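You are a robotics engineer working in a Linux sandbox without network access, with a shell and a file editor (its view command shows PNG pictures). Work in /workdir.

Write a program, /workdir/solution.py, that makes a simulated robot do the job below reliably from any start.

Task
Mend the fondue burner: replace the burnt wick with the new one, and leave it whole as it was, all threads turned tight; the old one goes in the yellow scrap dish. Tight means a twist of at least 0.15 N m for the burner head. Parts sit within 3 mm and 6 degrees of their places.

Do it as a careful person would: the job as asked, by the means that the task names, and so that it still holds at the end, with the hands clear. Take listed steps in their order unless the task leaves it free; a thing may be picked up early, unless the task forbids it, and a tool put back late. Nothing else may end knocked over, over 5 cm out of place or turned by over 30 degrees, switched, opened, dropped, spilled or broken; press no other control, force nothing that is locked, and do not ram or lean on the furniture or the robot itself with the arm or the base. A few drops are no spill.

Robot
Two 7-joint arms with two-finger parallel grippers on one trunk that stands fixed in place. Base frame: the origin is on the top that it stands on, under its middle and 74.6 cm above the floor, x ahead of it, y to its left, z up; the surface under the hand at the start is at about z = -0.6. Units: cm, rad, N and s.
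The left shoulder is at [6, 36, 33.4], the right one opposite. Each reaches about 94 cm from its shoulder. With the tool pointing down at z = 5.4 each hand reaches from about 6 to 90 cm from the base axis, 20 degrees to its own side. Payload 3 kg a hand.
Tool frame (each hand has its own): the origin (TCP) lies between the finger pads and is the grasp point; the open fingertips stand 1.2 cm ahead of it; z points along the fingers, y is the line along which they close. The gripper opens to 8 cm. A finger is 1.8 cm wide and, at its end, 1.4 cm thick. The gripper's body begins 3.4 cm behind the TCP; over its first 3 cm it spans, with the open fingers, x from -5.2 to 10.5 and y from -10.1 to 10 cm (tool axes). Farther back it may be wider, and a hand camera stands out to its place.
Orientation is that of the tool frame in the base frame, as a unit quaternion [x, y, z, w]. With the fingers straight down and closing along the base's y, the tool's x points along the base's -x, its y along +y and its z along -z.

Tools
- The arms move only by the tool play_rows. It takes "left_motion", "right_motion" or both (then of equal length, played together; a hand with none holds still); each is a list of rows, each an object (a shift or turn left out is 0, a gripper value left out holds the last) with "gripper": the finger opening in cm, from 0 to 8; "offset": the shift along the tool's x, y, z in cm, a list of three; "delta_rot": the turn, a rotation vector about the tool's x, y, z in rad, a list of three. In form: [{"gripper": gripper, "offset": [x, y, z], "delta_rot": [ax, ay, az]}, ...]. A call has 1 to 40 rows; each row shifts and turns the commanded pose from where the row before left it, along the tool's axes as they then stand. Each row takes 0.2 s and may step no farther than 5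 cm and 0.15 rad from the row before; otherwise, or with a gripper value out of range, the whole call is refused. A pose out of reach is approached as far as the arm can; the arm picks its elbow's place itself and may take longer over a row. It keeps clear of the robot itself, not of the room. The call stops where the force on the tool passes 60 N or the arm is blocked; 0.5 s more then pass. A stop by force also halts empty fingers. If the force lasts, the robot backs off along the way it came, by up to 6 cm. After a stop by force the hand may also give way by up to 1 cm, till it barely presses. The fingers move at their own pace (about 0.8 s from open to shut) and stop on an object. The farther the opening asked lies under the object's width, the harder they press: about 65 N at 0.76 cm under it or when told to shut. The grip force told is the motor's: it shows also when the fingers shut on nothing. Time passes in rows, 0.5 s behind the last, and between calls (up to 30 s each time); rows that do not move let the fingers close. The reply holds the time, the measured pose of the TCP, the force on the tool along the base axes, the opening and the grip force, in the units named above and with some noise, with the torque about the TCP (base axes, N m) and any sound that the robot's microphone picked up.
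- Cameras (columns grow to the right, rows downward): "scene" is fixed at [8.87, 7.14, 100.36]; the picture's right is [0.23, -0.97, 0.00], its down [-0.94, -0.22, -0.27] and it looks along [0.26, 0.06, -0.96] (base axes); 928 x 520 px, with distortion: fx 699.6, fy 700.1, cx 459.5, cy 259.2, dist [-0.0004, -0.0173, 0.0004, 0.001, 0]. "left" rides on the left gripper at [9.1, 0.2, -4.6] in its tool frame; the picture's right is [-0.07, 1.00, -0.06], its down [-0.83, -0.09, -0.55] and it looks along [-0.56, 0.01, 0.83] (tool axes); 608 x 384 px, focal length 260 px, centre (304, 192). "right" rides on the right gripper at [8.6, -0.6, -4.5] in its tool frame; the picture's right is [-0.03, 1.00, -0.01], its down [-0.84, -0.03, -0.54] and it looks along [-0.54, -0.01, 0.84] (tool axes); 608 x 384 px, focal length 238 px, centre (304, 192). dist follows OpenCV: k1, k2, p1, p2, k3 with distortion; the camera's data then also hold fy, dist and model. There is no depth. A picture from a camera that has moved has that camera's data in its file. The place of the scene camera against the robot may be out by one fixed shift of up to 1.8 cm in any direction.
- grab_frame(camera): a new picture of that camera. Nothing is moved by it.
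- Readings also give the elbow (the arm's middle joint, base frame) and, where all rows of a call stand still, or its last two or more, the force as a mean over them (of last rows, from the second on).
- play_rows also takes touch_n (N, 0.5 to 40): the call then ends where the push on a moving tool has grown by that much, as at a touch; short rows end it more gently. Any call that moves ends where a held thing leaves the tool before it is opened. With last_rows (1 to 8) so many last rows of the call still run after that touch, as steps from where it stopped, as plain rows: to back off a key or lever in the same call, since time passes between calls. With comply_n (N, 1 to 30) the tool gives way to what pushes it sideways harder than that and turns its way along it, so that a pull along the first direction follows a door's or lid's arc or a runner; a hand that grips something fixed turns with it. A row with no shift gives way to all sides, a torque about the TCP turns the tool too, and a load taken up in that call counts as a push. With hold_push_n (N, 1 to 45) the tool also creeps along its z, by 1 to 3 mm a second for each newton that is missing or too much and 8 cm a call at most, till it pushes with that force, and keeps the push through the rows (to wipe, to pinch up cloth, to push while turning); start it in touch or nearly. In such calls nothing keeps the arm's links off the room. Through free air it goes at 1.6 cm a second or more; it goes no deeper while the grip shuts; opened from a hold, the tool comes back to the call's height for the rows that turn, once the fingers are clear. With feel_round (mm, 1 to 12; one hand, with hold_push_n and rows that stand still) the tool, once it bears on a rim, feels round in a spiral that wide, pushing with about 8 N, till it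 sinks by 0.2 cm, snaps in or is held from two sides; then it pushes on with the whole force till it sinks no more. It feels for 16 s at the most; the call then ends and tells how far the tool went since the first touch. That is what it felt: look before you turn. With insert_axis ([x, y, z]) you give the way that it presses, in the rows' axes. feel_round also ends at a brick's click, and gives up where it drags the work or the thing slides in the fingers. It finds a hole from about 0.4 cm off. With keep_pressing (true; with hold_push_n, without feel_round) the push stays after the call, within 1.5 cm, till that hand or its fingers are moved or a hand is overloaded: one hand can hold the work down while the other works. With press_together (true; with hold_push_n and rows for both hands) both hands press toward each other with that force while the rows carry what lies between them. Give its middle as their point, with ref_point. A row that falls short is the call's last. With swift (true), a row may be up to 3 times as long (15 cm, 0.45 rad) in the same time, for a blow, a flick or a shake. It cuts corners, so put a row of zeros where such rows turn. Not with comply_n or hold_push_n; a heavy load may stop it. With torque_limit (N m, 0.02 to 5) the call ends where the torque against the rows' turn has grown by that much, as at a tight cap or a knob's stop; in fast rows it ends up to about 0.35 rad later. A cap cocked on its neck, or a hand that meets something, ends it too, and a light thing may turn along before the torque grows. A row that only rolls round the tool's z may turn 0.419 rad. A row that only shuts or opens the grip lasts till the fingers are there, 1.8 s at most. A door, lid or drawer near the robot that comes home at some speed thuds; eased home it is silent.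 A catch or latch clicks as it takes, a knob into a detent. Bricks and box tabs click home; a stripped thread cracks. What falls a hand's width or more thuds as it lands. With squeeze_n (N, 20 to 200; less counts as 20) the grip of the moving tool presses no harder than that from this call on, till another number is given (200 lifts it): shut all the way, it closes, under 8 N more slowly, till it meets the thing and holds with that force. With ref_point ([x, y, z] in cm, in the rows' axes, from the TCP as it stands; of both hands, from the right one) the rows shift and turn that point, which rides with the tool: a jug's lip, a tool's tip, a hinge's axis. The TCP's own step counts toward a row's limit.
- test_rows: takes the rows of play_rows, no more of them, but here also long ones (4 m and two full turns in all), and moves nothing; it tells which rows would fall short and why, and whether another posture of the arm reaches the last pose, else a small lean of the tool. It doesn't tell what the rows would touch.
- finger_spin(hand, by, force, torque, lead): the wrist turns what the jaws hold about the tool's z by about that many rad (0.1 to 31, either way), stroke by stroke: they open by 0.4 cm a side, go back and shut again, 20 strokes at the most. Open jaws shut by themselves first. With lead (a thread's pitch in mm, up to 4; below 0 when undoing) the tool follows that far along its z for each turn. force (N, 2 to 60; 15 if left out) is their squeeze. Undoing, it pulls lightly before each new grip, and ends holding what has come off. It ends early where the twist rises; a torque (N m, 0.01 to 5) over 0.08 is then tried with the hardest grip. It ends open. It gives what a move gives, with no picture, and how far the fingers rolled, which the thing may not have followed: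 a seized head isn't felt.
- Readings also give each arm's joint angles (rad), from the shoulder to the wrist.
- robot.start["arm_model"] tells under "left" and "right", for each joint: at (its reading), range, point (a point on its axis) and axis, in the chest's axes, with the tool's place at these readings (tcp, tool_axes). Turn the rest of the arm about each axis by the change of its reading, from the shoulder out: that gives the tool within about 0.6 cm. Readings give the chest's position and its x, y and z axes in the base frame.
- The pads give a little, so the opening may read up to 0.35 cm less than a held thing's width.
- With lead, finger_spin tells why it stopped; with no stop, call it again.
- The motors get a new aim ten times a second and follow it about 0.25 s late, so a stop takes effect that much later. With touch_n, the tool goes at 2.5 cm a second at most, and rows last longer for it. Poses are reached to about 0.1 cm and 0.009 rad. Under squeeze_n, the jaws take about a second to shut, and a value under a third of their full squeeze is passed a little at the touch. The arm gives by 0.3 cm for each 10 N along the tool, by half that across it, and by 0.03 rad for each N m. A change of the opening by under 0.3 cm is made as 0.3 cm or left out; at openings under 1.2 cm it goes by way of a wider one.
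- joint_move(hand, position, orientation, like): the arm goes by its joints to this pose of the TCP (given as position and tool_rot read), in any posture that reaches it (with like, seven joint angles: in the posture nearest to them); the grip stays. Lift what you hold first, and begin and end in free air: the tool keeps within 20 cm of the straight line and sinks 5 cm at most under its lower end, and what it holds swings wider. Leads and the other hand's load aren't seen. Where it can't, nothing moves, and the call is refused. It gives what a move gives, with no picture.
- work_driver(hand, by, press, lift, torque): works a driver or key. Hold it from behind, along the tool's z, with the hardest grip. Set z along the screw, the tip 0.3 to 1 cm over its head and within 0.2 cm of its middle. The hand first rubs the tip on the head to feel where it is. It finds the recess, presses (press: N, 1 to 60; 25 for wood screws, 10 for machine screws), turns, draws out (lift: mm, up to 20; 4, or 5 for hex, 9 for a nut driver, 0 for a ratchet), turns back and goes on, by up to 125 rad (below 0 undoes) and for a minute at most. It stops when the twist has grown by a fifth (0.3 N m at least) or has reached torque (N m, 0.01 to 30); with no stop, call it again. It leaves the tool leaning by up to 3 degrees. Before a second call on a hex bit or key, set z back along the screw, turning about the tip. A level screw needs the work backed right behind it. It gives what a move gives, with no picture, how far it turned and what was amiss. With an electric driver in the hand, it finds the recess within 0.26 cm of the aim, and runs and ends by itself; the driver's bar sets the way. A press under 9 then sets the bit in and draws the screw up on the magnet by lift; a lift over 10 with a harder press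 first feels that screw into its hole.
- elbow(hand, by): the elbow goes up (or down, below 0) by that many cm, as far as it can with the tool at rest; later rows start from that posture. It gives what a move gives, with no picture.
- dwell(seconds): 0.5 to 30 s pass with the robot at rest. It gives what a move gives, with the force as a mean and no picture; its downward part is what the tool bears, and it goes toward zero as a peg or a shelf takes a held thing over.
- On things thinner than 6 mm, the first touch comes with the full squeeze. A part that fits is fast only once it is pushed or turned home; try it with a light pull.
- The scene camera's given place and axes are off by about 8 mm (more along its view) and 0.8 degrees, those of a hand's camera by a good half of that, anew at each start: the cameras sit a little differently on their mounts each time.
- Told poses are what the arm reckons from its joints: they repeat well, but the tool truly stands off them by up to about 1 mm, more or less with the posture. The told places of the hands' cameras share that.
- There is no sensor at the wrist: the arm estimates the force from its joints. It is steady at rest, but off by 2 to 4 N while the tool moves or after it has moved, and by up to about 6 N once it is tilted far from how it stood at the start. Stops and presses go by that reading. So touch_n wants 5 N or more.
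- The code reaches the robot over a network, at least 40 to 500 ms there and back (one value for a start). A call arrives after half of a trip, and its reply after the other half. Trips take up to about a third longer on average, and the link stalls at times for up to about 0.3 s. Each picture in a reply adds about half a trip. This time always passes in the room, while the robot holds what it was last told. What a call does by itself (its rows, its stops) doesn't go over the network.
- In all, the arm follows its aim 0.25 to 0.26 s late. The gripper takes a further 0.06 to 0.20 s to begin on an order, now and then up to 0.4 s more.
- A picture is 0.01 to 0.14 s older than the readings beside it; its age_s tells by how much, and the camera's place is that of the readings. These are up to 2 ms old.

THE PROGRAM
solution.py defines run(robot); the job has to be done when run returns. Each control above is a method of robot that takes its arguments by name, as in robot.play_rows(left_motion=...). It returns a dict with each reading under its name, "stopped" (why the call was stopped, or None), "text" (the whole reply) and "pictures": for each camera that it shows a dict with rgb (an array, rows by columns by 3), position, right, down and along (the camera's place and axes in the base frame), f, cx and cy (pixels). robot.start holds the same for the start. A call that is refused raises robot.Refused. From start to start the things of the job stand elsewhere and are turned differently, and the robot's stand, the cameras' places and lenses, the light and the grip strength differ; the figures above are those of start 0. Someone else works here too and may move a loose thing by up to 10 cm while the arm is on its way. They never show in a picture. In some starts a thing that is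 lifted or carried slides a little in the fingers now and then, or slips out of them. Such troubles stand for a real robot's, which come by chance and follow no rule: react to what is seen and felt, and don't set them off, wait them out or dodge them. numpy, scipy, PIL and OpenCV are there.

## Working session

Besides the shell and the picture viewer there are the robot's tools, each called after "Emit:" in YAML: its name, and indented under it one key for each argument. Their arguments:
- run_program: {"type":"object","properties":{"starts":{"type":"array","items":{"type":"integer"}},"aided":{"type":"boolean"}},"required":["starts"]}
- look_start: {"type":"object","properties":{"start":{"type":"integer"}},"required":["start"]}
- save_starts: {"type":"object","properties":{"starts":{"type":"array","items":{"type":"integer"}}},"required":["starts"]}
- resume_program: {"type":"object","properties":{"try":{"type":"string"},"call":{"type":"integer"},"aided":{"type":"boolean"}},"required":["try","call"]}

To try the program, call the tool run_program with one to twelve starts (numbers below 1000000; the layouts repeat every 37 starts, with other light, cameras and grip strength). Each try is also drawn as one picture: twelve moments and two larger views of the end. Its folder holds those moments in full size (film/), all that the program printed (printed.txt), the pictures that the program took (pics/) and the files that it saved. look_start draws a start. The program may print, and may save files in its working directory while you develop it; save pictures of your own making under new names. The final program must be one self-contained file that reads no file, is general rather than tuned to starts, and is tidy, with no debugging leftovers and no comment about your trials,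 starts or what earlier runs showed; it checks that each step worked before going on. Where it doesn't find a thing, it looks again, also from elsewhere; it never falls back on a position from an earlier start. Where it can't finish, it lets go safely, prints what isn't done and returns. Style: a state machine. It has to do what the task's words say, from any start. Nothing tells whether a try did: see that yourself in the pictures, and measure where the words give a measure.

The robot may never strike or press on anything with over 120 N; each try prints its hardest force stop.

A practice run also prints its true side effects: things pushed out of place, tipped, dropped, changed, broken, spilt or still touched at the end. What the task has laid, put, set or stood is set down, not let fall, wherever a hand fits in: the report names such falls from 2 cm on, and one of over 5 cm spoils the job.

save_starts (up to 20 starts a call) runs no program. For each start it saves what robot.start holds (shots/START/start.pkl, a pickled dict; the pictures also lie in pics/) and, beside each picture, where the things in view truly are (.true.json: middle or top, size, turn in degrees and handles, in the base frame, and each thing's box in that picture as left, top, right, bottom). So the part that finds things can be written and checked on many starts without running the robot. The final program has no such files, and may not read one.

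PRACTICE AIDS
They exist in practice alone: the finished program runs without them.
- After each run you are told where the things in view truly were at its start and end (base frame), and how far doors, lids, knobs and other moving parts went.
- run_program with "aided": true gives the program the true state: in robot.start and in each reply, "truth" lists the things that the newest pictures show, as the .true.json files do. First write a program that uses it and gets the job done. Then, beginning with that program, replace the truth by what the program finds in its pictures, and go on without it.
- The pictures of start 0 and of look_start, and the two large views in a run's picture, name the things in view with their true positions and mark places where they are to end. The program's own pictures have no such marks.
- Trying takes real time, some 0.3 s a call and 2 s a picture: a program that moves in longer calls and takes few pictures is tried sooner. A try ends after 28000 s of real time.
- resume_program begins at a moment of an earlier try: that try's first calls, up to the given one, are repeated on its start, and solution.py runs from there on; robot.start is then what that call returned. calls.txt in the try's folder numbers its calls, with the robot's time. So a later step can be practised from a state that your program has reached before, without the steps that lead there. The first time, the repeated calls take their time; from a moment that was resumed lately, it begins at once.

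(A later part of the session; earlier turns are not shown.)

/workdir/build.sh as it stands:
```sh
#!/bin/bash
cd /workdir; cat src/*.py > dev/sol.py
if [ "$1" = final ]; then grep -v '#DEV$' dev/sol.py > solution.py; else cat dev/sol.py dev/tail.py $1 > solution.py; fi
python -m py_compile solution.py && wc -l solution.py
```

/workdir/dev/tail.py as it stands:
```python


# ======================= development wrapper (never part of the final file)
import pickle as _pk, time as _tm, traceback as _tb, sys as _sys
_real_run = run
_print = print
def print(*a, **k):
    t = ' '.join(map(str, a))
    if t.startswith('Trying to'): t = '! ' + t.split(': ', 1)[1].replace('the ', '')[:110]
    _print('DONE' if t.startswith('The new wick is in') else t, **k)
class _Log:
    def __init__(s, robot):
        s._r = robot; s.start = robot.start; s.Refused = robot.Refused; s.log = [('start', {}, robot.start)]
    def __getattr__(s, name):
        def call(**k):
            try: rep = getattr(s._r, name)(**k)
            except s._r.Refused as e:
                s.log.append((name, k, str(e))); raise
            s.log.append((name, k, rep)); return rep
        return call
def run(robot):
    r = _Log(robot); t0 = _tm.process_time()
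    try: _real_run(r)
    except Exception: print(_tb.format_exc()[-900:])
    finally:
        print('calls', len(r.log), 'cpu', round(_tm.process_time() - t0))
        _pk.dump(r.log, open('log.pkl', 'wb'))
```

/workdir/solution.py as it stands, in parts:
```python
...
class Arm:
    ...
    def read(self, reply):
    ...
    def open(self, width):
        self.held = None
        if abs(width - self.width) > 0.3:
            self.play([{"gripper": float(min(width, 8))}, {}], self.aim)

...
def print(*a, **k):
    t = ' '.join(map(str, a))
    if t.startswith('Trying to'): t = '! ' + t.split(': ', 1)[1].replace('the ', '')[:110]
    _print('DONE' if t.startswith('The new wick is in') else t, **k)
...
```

View /workdir/runs/083_start211/film.png

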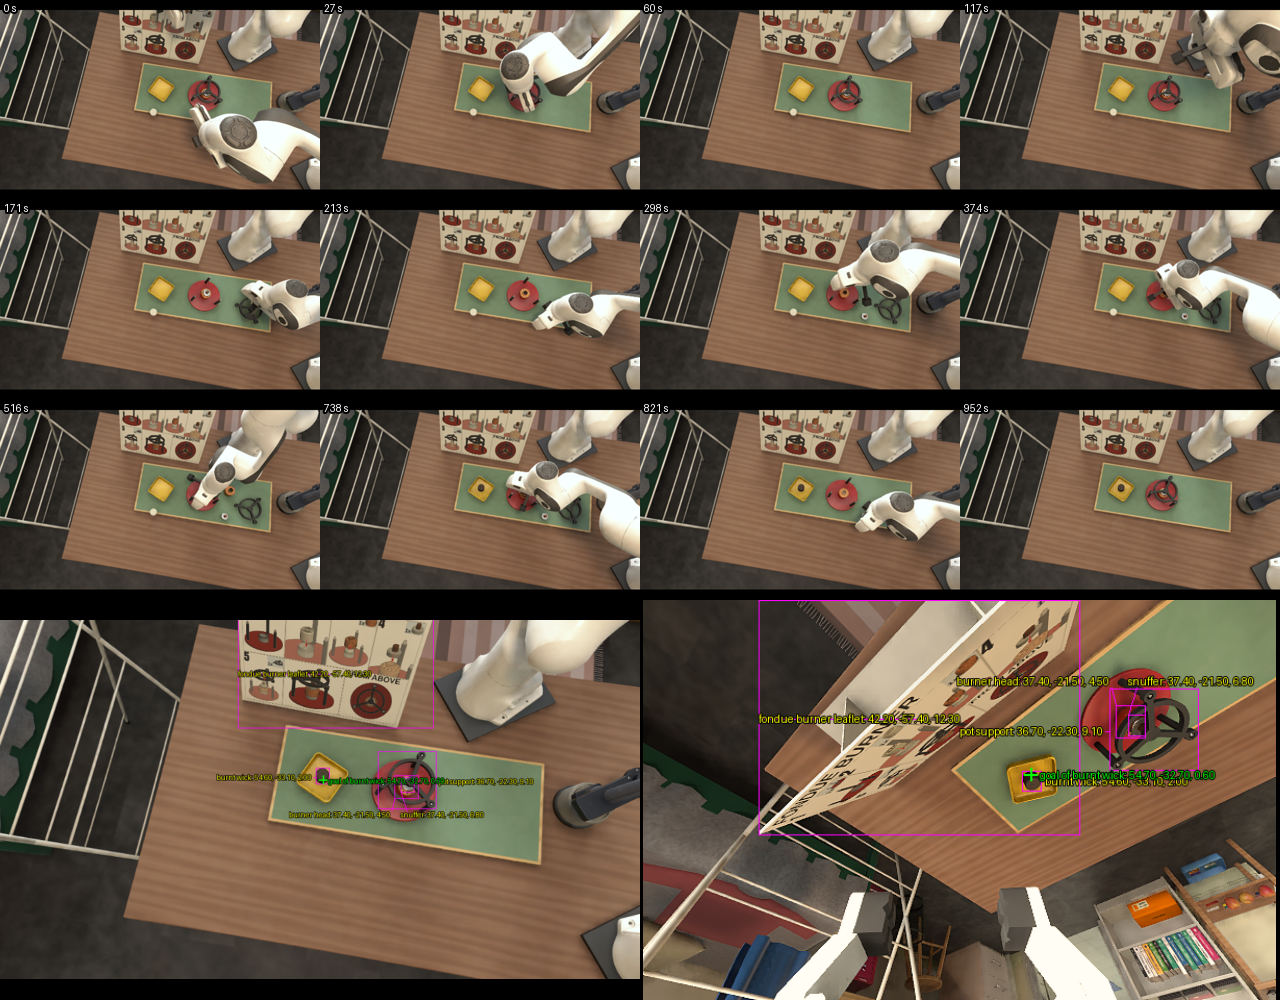

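```bash
cd /workdir && ./build.sh final && cmp solution.py dev/final_v10.py; grep -n "print(\|DEV\|open(\"\|open('\|pickle\|truth" solution.py; awk 'length>120' solution.py; head -40 solution.py; python -m pyflakes solution.py 2>&1 | head
```

```text
1894 solution.py
1740:                print(f"Trying to {state.value}: {trouble}.")
1743:        print("The new wick is in, the burner is whole with its head tight, and the burnt wick is in the dish.")
1749:            print(f"While getting clear: {trouble}.")
1765:        print("Not done: " + "; ".join(step.value for step in steps[steps.index(state):-1]) + ".")
"""Mend the fondue burner: take it apart, scrap the burnt wick, fit the new one and build it up again.

Lengths are in cm, angles in rad, forces in N. A pose is a 4 x 4 matrix in the base frame.
The file runs from the bottom up: shapes, sight, the workplace, the arms, handling, and the state machine.
"""
from collections import Counter, namedtuple
from contextlib import suppress
from copy import copy
from enum import Enum, IntEnum
from functools import lru_cache
from itertools import product

import cv2
import numpy as np
from scipy import ndimage
from scipy.spatial.transform import Rotation

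UP = np.array([0.0, 0.0, 1.0])
THIRD = 2 * np.pi / 3


class Mishap(Exception):
    """A step did not work out and has to be tried again."""


class NoRoom(Mishap):
    """The hand can't get to a place."""


# ---------------------------------------------------------------- poses

def pose(position=(0, 0, 0), axes=np.eye(3)):
    matrix = np.eye(4)
    matrix[:3, :3], matrix[:3, 3] = axes, position
    return matrix


def turn(rotvec):
    return cv2.Rodrigues(np.asarray(rotvec, float))[0]

python3.13: No module named pyflakes
```

Emit:
run_program:
  starts: [216,217,219,220,221,222,223,224,225,227,228,229]

```text
start 216: the program ran to its end; ended at 1080 s after 519 calls; force stops 0; side effects: none; picture: runs/084_start216/film.png
truly, at the start (base frame, cm): new wick middle [22.2, 19.5, 0.4], turned -15.0 degrees; snuffer middle [32.7, -1.4, 6.8], turned -104.0 degrees; pot support middle [33.8, -1.6, 9.0], turned -104.0 degrees; burner head middle [32.7, -1.4, 4.4], turned -104.0 degrees; yellow scrap dish top [40.7, 20.4, 0.5], turned -105.0 degrees; fondue burner leaflet middle [61.4, 2.8, 12.3], turned -103.0 degrees; scrap dish middle [40.7, 20.4, 1.2], turned 75.0 degrees; burner stand middle [32.7, -1.4, 4.8], turned -104.0 degrees; green work board middle [32.7, -1.4, -0.4], turned -104.0 degrees
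truly, at the end (base frame, cm): snuffer middle [32.4, -1.8, 6.8], turned -70.0 degrees; pot support middle [33.4, -2.1, 9.0], turned -110.0 degrees; burner head middle [32.4, -1.7, 4.4], turned 16.0 degrees; burnt wick middle [40.7, 20.3, 1.9], turned -49.0 degrees; yellow scrap dish top [40.8, 20.4, 0.5], turned -105.0 degrees
Trying to put the new wick in: there is no room for the right hand there.
The new wick is in, the burner is whole with its head tight, and the burnt wick is in the dish.

start 217: the program ran to its end; ended at 1005 s after 494 calls; force stops 0; side effects: none; picture: runs/084_start217/film.png
truly, at the start (base frame, cm): new wick middle [23.8, 22.7, 1.7], turned -39.0 degrees; snuffer middle [31.9, 2.4, 7.1], turned -101.0 degrees; pot support middle [33.0, 2.2, 9.4], turned -101.0 degrees; burner head middle [31.9, 2.4, 4.6], turned -101.0 degrees; yellow scrap dish top [39.7, 23.4, 0.6], turned -133.0 degrees; fondue burner leaflet middle [61.6, 11.6, 12.4], turned -105.0 degrees; scrap dish middle [39.7, 23.4, 1.3], turned 47.0 degrees; burner stand middle [31.9, 2.4, 5.1], turned -101.0 degrees; green work board middle [31.9, 2.4, -0.3], turned -101.0 degrees
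truly, at the end (base frame, cm): snuffer middle [31.9, 2.4, 7.1], turned -71.0 degrees; pot support middle [33.0, 2.2, 9.4], turned -102.0 degrees; burner head middle [31.9, 2.4, 4.6], turned -28.0 degrees; burnt wick middle [39.8, 23.4, 2.1], turned -49.0 degrees; yellow scrap dish top [39.7, 23.4, 0.6], turned -133.0 degrees
The new wick is in, the burner is whole with its head tight, and the burnt wick is in the dish.

start 219: the program ran to its end; ended at 841 s after 455 calls; force stops 0; side effects: none; picture: runs/084_start219/film.png
truly, at the start (base frame, cm): new wick middle [24.1, 19.4, 2.3], turned -136.0 degrees; snuffer middle [33.9, -1.3, 7.5], turned -96.0 degrees; pot support middle [35.0, -1.4, 9.7], turned -96.0 degrees; burner head middle [33.9, -1.3, 5.1], turned -96.0 degrees; yellow scrap dish top [39.5, 19.8, 1.2], turned 81.0 degrees; scrap dish middle [39.5, 19.8, 1.9], turned -99.0 degrees; fondue burner leaflet middle [61.7, 5.2, 13.0], turned -101.0 degrees; burner stand middle [33.9, -1.3, 5.5], turned -96.0 degrees; green work board middle [33.9, -1.3, 0.3], turned -96.0 degrees
truly, at the end (base frame, cm): snuffer middle [34.0, -1.3, 7.5], turned -57.0 degrees; pot support middle [35.1, -1.5, 9.7], turned -97.0 degrees; burner head middle [34.0, -1.3, 5.1], turned -21.0 degrees; burnt wick middle [39.5, 19.7, 2.6], turned -31.0 degrees; yellow scrap dish top [39.5, 19.8, 1.2], turned 81.0 degrees
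The new wick is in, the burner is whole with its head tight, and the burnt wick is in the dish.

start 220: the program ran to its end; ended at 882 s after 484 calls; force stops 0; side effects: none; picture: runs/084_start220/film.png
truly, at the start (base frame, cm): new wick middle [28.6, 22.0, 2.1], turned -27.0 degrees; snuffer middle [33.4, 0.2, 7.6], turned -104.0 degrees; pot support middle [34.5, -0.1, 10.0], turned -104.0 degrees; burner head middle [33.4, 0.2, 5.1], turned -104.0 degrees; yellow scrap dish top [40.8, 24.1, 1.0], turned -97.0 degrees; scrap dish middle [40.8, 24.1, 1.7], turned 83.0 degrees; fondue burner leaflet middle [64.2, 8.4, 12.8], turned -105.0 degrees; burner stand middle [33.4, 0.2, 5.6], turned -104.0 degrees; green work board middle [33.4, 0.2, 0.1], turned -104.0 degrees
truly, at the end (base frame, cm): snuffer middle [33.4, 0.1, 7.6], turned -43.0 degrees; pot support middle [34.5, -0.1, 10.0], turned -104.0 degrees; burner head middle [33.4, 0.2, 5.1], turned 119.0 degrees; burnt wick middle [41.0, 24.0, 2.5], turned -30.0 degrees; yellow scrap dish top [40.8, 24.1, 1.0], turned -97.0 degrees
The new wick is in, the burner is whole with its head tight, and the burnt wick is in the dish.

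start 221: the program ran to its end; ended at 1126 s after 523 calls; force stops 0; side effects: none; picture: runs/084_start221/film.png
truly, at the start (base frame, cm): new wick middle [20.2, 23.6, 1.7], turned 118.0 degrees; snuffer middle [34.2, 6.1, 7.0], turned -85.0 degrees; pot support middle [35.3, 6.2, 9.3], turned -85.0 degrees; burner head middle [34.2, 6.1, 4.6], turned -85.0 degrees; yellow scrap dish top [33.0, 29.8, 0.7], turned -70.0 degrees; burner stand middle [34.2, 6.1, 5.0], turned -85.0 degrees; green work board middle [34.2, 6.1, -0.3], turned -85.0 degrees; fondue burner leaflet middle [60.2, 26.4, 12.4], turned -85.0 degrees; scrap dish middle [33.0, 29.8, 1.4], turned 110.0 degrees
truly, at the end (base frame, cm): snuffer middle [34.3, 6.1, 7.0], turned -43.0 degrees; pot support middle [35.4, 6.1, 9.3], turned -85.0 degrees; burner head middle [34.3, 6.1, 4.6], turned 112.0 degrees; burnt wick middle [33.1, 29.8, 2.1], turned -70.0 degrees; yellow scrap dish top [33.0, 29.8, 0.7], turned -70.0 degrees
Trying to put the new wick in: the new wick is no longer where it was.
The new wick is in, the burner is whole with its head tight, and the burnt wick is in the dish.

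start 222: the program ran to its end; ended at 1014 s after 474 calls; force stops 0; side effects: none; picture: runs/084_start222/film.png
truly, at the start (base frame, cm): new wick middle [28.9, 20.5, 2.0], turned 20.0 degrees; snuffer middle [35.2, 0.4, 7.4], turned -93.0 degrees; pot support middle [36.3, 0.3, 9.6], turned -93.0 degrees; burner head middle [35.2, 0.4, 4.9], turned -93.0 degrees; yellow scrap dish top [40.8, 22.6, 1.0], turned -110.0 degrees; fondue burner leaflet middle [63.1, 10.8, 12.7], turned -96.0 degrees; scrap dish middle [40.8, 22.6, 1.6], turned 70.0 degrees; burner stand middle [35.2, 0.4, 5.3], turned -93.0 degrees; green work board middle [35.2, 0.4, 0.0], turned -93.0 degrees
truly, at the end (base frame, cm): snuffer middle [35.3, 0.2, 7.4], turned -93.0 degrees; pot support middle [36.4, 0.2, 9.6], turned -93.0 degrees; burner head middle [35.2, 0.3, 4.9], turned 109.0 degrees; burnt wick middle [40.8, 22.7, 2.4], turned -27.0 degrees; yellow scrap dish top [40.8, 22.6, 1.0], turned -110.0 degrees
The new wick is in, the burner is whole with its head tight, and the burnt wick is in the dish.

start 223: the program ran to its end; ended at 902 s after 491 calls; force stops 0; side effects: none; picture: runs/084_start223/film.png
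truly, at the start (base frame, cm): new wick middle [25.1, 23.3, 1.6], turned 99.0 degrees; snuffer middle [25.9, 2.6, 7.2], turned -125.0 degrees; pot support middle [26.8, 1.9, 9.6], turned -125.0 degrees; burner head middle [25.9, 2.6, 4.7], turned -125.0 degrees; yellow scrap dish top [42.1, 19.4, 0.5], turned -140.0 degrees; fondue burner leaflet middle [56.0, -4.0, 12.3], turned -125.0 degrees; scrap dish middle [42.1, 19.4, 1.2], turned 40.0 degrees
truly, at the end (base frame, cm): snuffer middle [25.9, 2.9, 7.2], turned -73.0 degrees; pot support middle [26.8, 2.0, 9.6], turned -133.0 degrees; burner head middle [25.9, 2.9, 4.7], turned 3.0 degrees; burnt wick middle [42.1, 19.7, 2.0], turned -69.0 degrees; yellow scrap dish top [42.1, 19.3, 0.5], turned -140.0 degrees
The new wick is in, the burner is whole with its head tight, and the burnt wick is in the dish.

start 224: the program ran to its end; ended at 911 s after 478 calls; force stops 0; side effects: none; picture: runs/084_start224/film.png
truly, at the start (base frame, cm): new wick middle [20.9, 17.7, 1.0], turned -131.0 degrees; snuffer middle [34.7, -2.8, 7.4], turned -96.0 degrees; pot support middle [35.8, -2.9, 9.6], turned -96.0 degrees; burner head middle [34.7, -2.8, 5.0], turned -96.0 degrees; yellow scrap dish top [38.0, 21.0, 1.1], turned -100.0 degrees; fondue burner leaflet middle [65.6, 17.6, 12.9], turned -97.0 degrees; scrap dish middle [38.0, 21.0, 1.8], turned 80.0 degrees
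truly, at the end (base frame, cm): snuffer middle [34.6, -2.8, 7.4], turned -100.0 degrees; pot support middle [35.7, -3.0, 9.6], turned -100.0 degrees; burner head middle [34.6, -2.8, 5.0], turned -13.0 degrees; burnt wick middle [38.0, 21.0, 2.5], turned -90.0 degrees; yellow scrap dish top [38.0, 21.0, 1.1], turned -100.0 degrees
The new wick is in, the burner is whole with its head tight, and the burnt wick is in the dish.

start 225: the program ran to its end; ended at 1070 s after 517 calls; force stops 0; side effects: none; picture: runs/084_start225/film.png
truly, at the start (base frame, cm): new wick middle [27.7, 25.7, 1.7], turned 9.0 degrees; snuffer middle [33.6, 0.8, 6.9], turned -103.0 degrees; pot support middle [34.6, 0.5, 9.1], turned -103.0 degrees; burner head middle [33.6, 0.8, 4.5], turned -103.0 degrees; yellow scrap dish top [39.4, 24.3, 0.7], turned -91.0 degrees; fondue burner leaflet middle [63.8, 7.4, 12.4], turned -99.0 degrees; scrap dish middle [39.4, 24.3, 1.3], turned 89.0 degrees; burner stand middle [33.6, 0.8, 4.9], turned -103.0 degrees; green work board middle [33.6, 0.8, -0.3], turned -103.0 degrees
truly, at the end (base frame, cm): snuffer middle [33.5, 0.8, 6.9], turned -121.0 degrees; pot support middle [34.6, 0.4, 9.1], turned -111.0 degrees; burner head middle [33.5, 0.7, 4.5], turned -17.0 degrees; burnt wick middle [39.4, 23.9, 2.1], turned -79.0 degrees; yellow scrap dish top [39.4, 24.3, 0.7], turned -91.0 degrees
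Trying to lift off the pot support: the pot support slipped out of the fingers.
Trying to put the burnt wick in the scrap dish: the burnt wick slipped out of the fingers.
Trying to put the snuffer back: the snuffer is no longer where it was.
The new wick is in, the burner is whole with its head tight, and the burnt wick is in the dish.

start 227: the program ran to its end; ended at 911 s after 465 calls; force stops 0; side effects: none; picture: runs/084_start227/film.png
truly, at the start (base frame, cm): new wick middle [27.8, 16.7, 1.9], turned 157.0 degrees; snuffer middle [33.6, -1.8, 7.3], turned -101.0 degrees; pot support middle [34.7, -2.0, 9.6], turned -101.0 degrees; burner head middle [33.6, -1.8, 4.8], turned -101.0 degrees; yellow scrap dish top [41.2, 20.1, 0.8], turned -119.0 degrees; scrap dish middle [41.2, 20.1, 1.5], turned 61.0 degrees; fondue burner leaflet middle [63.6, 9.5, 12.6], turned -107.0 degrees; burner stand middle [33.6, -1.8, 5.3], turned -101.0 degrees; green work board middle [33.6, -1.8, -0.1], turned -101.0 degrees
truly, at the end (base frame, cm): snuffer middle [33.4, -1.6, 7.3], turned -67.0 degrees; pot support middle [34.5, -1.9, 9.6], turned -107.0 degrees; burner head middle [33.4, -1.5, 4.8], turned 116.0 degrees; burnt wick middle [41.3, 20.0, 2.3], turned -50.0 degrees; yellow scrap dish top [41.3, 20.1, 0.8], turned -119.0 degrees
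Trying to screw the burner head on: the burner head is no longer where it was.
The new wick is in, the burner is whole with its head tight, and the burnt wick is in the dish.

start 228: the program ran to its end; ended at 1056 s after 508 calls; force stops 0; side effects: none; picture: runs/084_start228/film.png
truly, at the start (base frame, cm): new wick middle [23.7, 22.8, 2.0], turned -147.0 degrees; snuffer middle [29.4, -1.8, 7.2], turned -96.0 degrees; pot support middle [30.5, -2.0, 9.4], turned -96.0 degrees; burner head middle [29.4, -1.8, 4.8], turned -96.0 degrees; yellow scrap dish top [33.7, 21.0, 0.9], turned -98.0 degrees; fondue burner leaflet middle [56.7, -0.5, 12.7], turned -99.0 degrees; burner stand middle [29.4, -1.8, 5.2], turned -96.0 degrees; green work board middle [29.4, -1.8, 0.0], turned -96.0 degrees; scrap dish middle [33.7, 21.0, 1.6], turned 82.0 degrees
truly, at the end (base frame, cm): snuffer middle [30.0, -1.5, 7.2], turned -27.0 degrees; pot support middle [31.1, -1.7, 9.4], turned -97.0 degrees; burner head middle [30.1, -1.5, 4.8], turned 9.0 degrees; burnt wick middle [33.7, 21.0, 2.3], turned -93.0 degrees; yellow scrap dish top [33.8, 20.9, 0.9], turned -98.0 degrees
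The new wick is in, the burner is whole with its head tight, and the burnt wick is in the dish.

start 229: the program ran to its end; ended at 906 s after 516 calls; force stops 0; side effects: none; picture: runs/084_start229/film.png
truly, at the start (base frame, cm): new wick middle [18.1, 15.9, 2.0], turned -154.0 degrees; snuffer middle [29.6, -3.1, 7.4], turned -95.0 degrees; pot support middle [30.7, -3.2, 9.7], turned -95.0 degrees; burner head middle [29.6, -3.1, 4.9], turned -95.0 degrees; yellow scrap dish top [29.8, 16.4, 1.0], turned -65.0 degrees; fondue burner leaflet middle [58.0, 1.0, 12.7], turned -97.0 degrees; scrap dish middle [29.8, 16.4, 1.7], turned 115.0 degrees
truly, at the end (base frame, cm): snuffer middle [29.7, -3.3, 7.4], turned -97.0 degrees; pot support middle [30.8, -3.3, 9.7], turned -95.0 degrees; burner head middle [29.7, -3.2, 4.9], turned -147.0 degrees; burnt wick middle [29.9, 16.3, 2.4], turned -90.0 degrees; yellow scrap dish top [29.8, 16.3, 1.0], turned -65.0 degrees
The new wick is in, the burner is whole with its head tight, and the burnt wick is in the dish.
```

```bash
cd /workdir && python - <<'E'
import glob,cv2,numpy as np,ast,re
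ims=[]
for d in sorted(glob.glob('runs/084_*')):
    im=cv2.imread(d+'/film.png')[620:980,:640]; im=cv2.resize(im,(533,300),interpolation=cv2.INTER_AREA)
    cv2.putText(im,d[-3:],(6,292),0,0.8,(255,255,255),2); ims.append(im)
cv2.imwrite('pics/ends084.png',np.vstack([np.hstack(ims[i:i+3]) for i in range(0,12,3)]))
s=open('solution.py').read(); t=ast.parse(s)
names=[n.name for n in ast.walk(t) if isinstance(n,(ast.FunctionDef,ast.ClassDef))]+[x.id for n in t.body if isinstance(n,ast.Assign) for x in ast.walk(n.targets[0]) if isinstance(x,ast.Name)]
print('used once only:',[n for n in names if len(re.findall(r'\b'+n+r'\b',s,re.I))<2])
print([l for l in s.split('\n') if re.search(r'(#|""").*\b(trial|debug|earlier run|start \d|TODO)',l)])
E
cmp solution.py runs/084_start229/solution.py && echo same-as-run
```

```text
used once only: []
[]
same-as-run
```

View /workdir/pics/ends084.png

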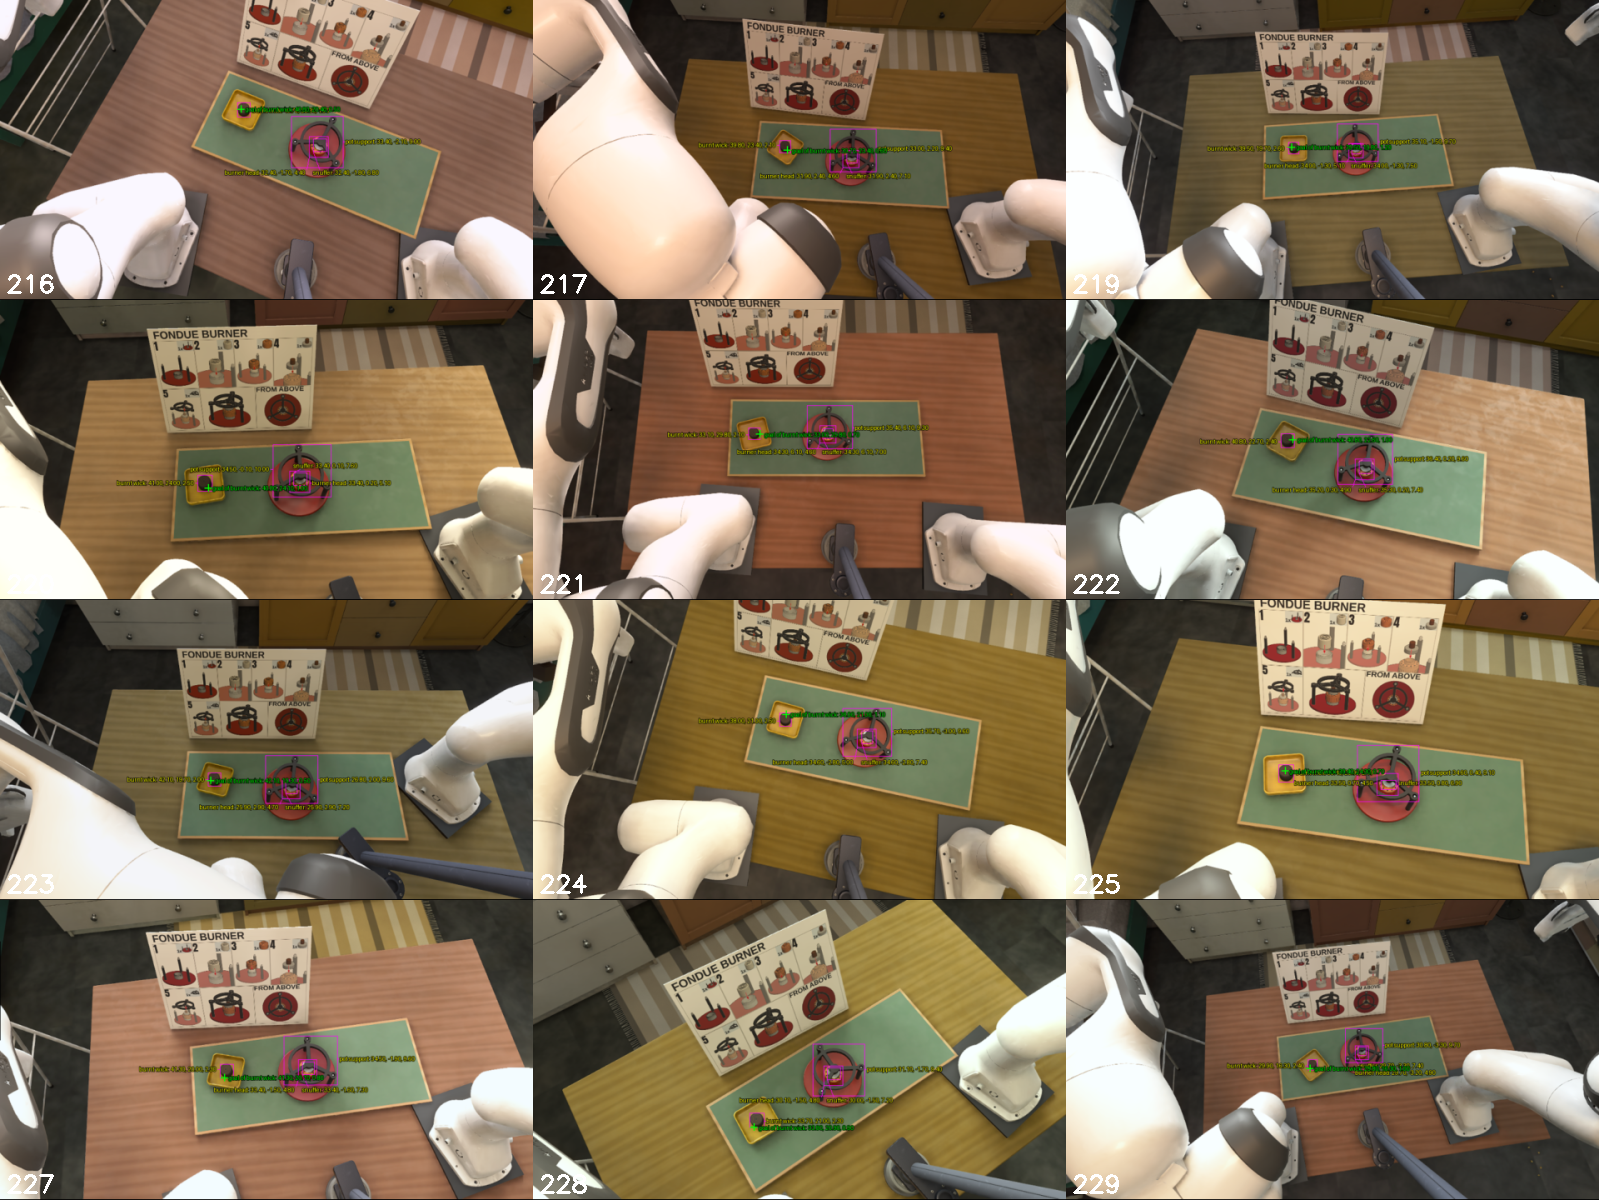

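```bash
cd /workdir && cmp solution.py runs/084_start229/solution.py && python -m py_compile solution.py && echo "same as last run, compiles"
```

```text
same as last run, compiles
```

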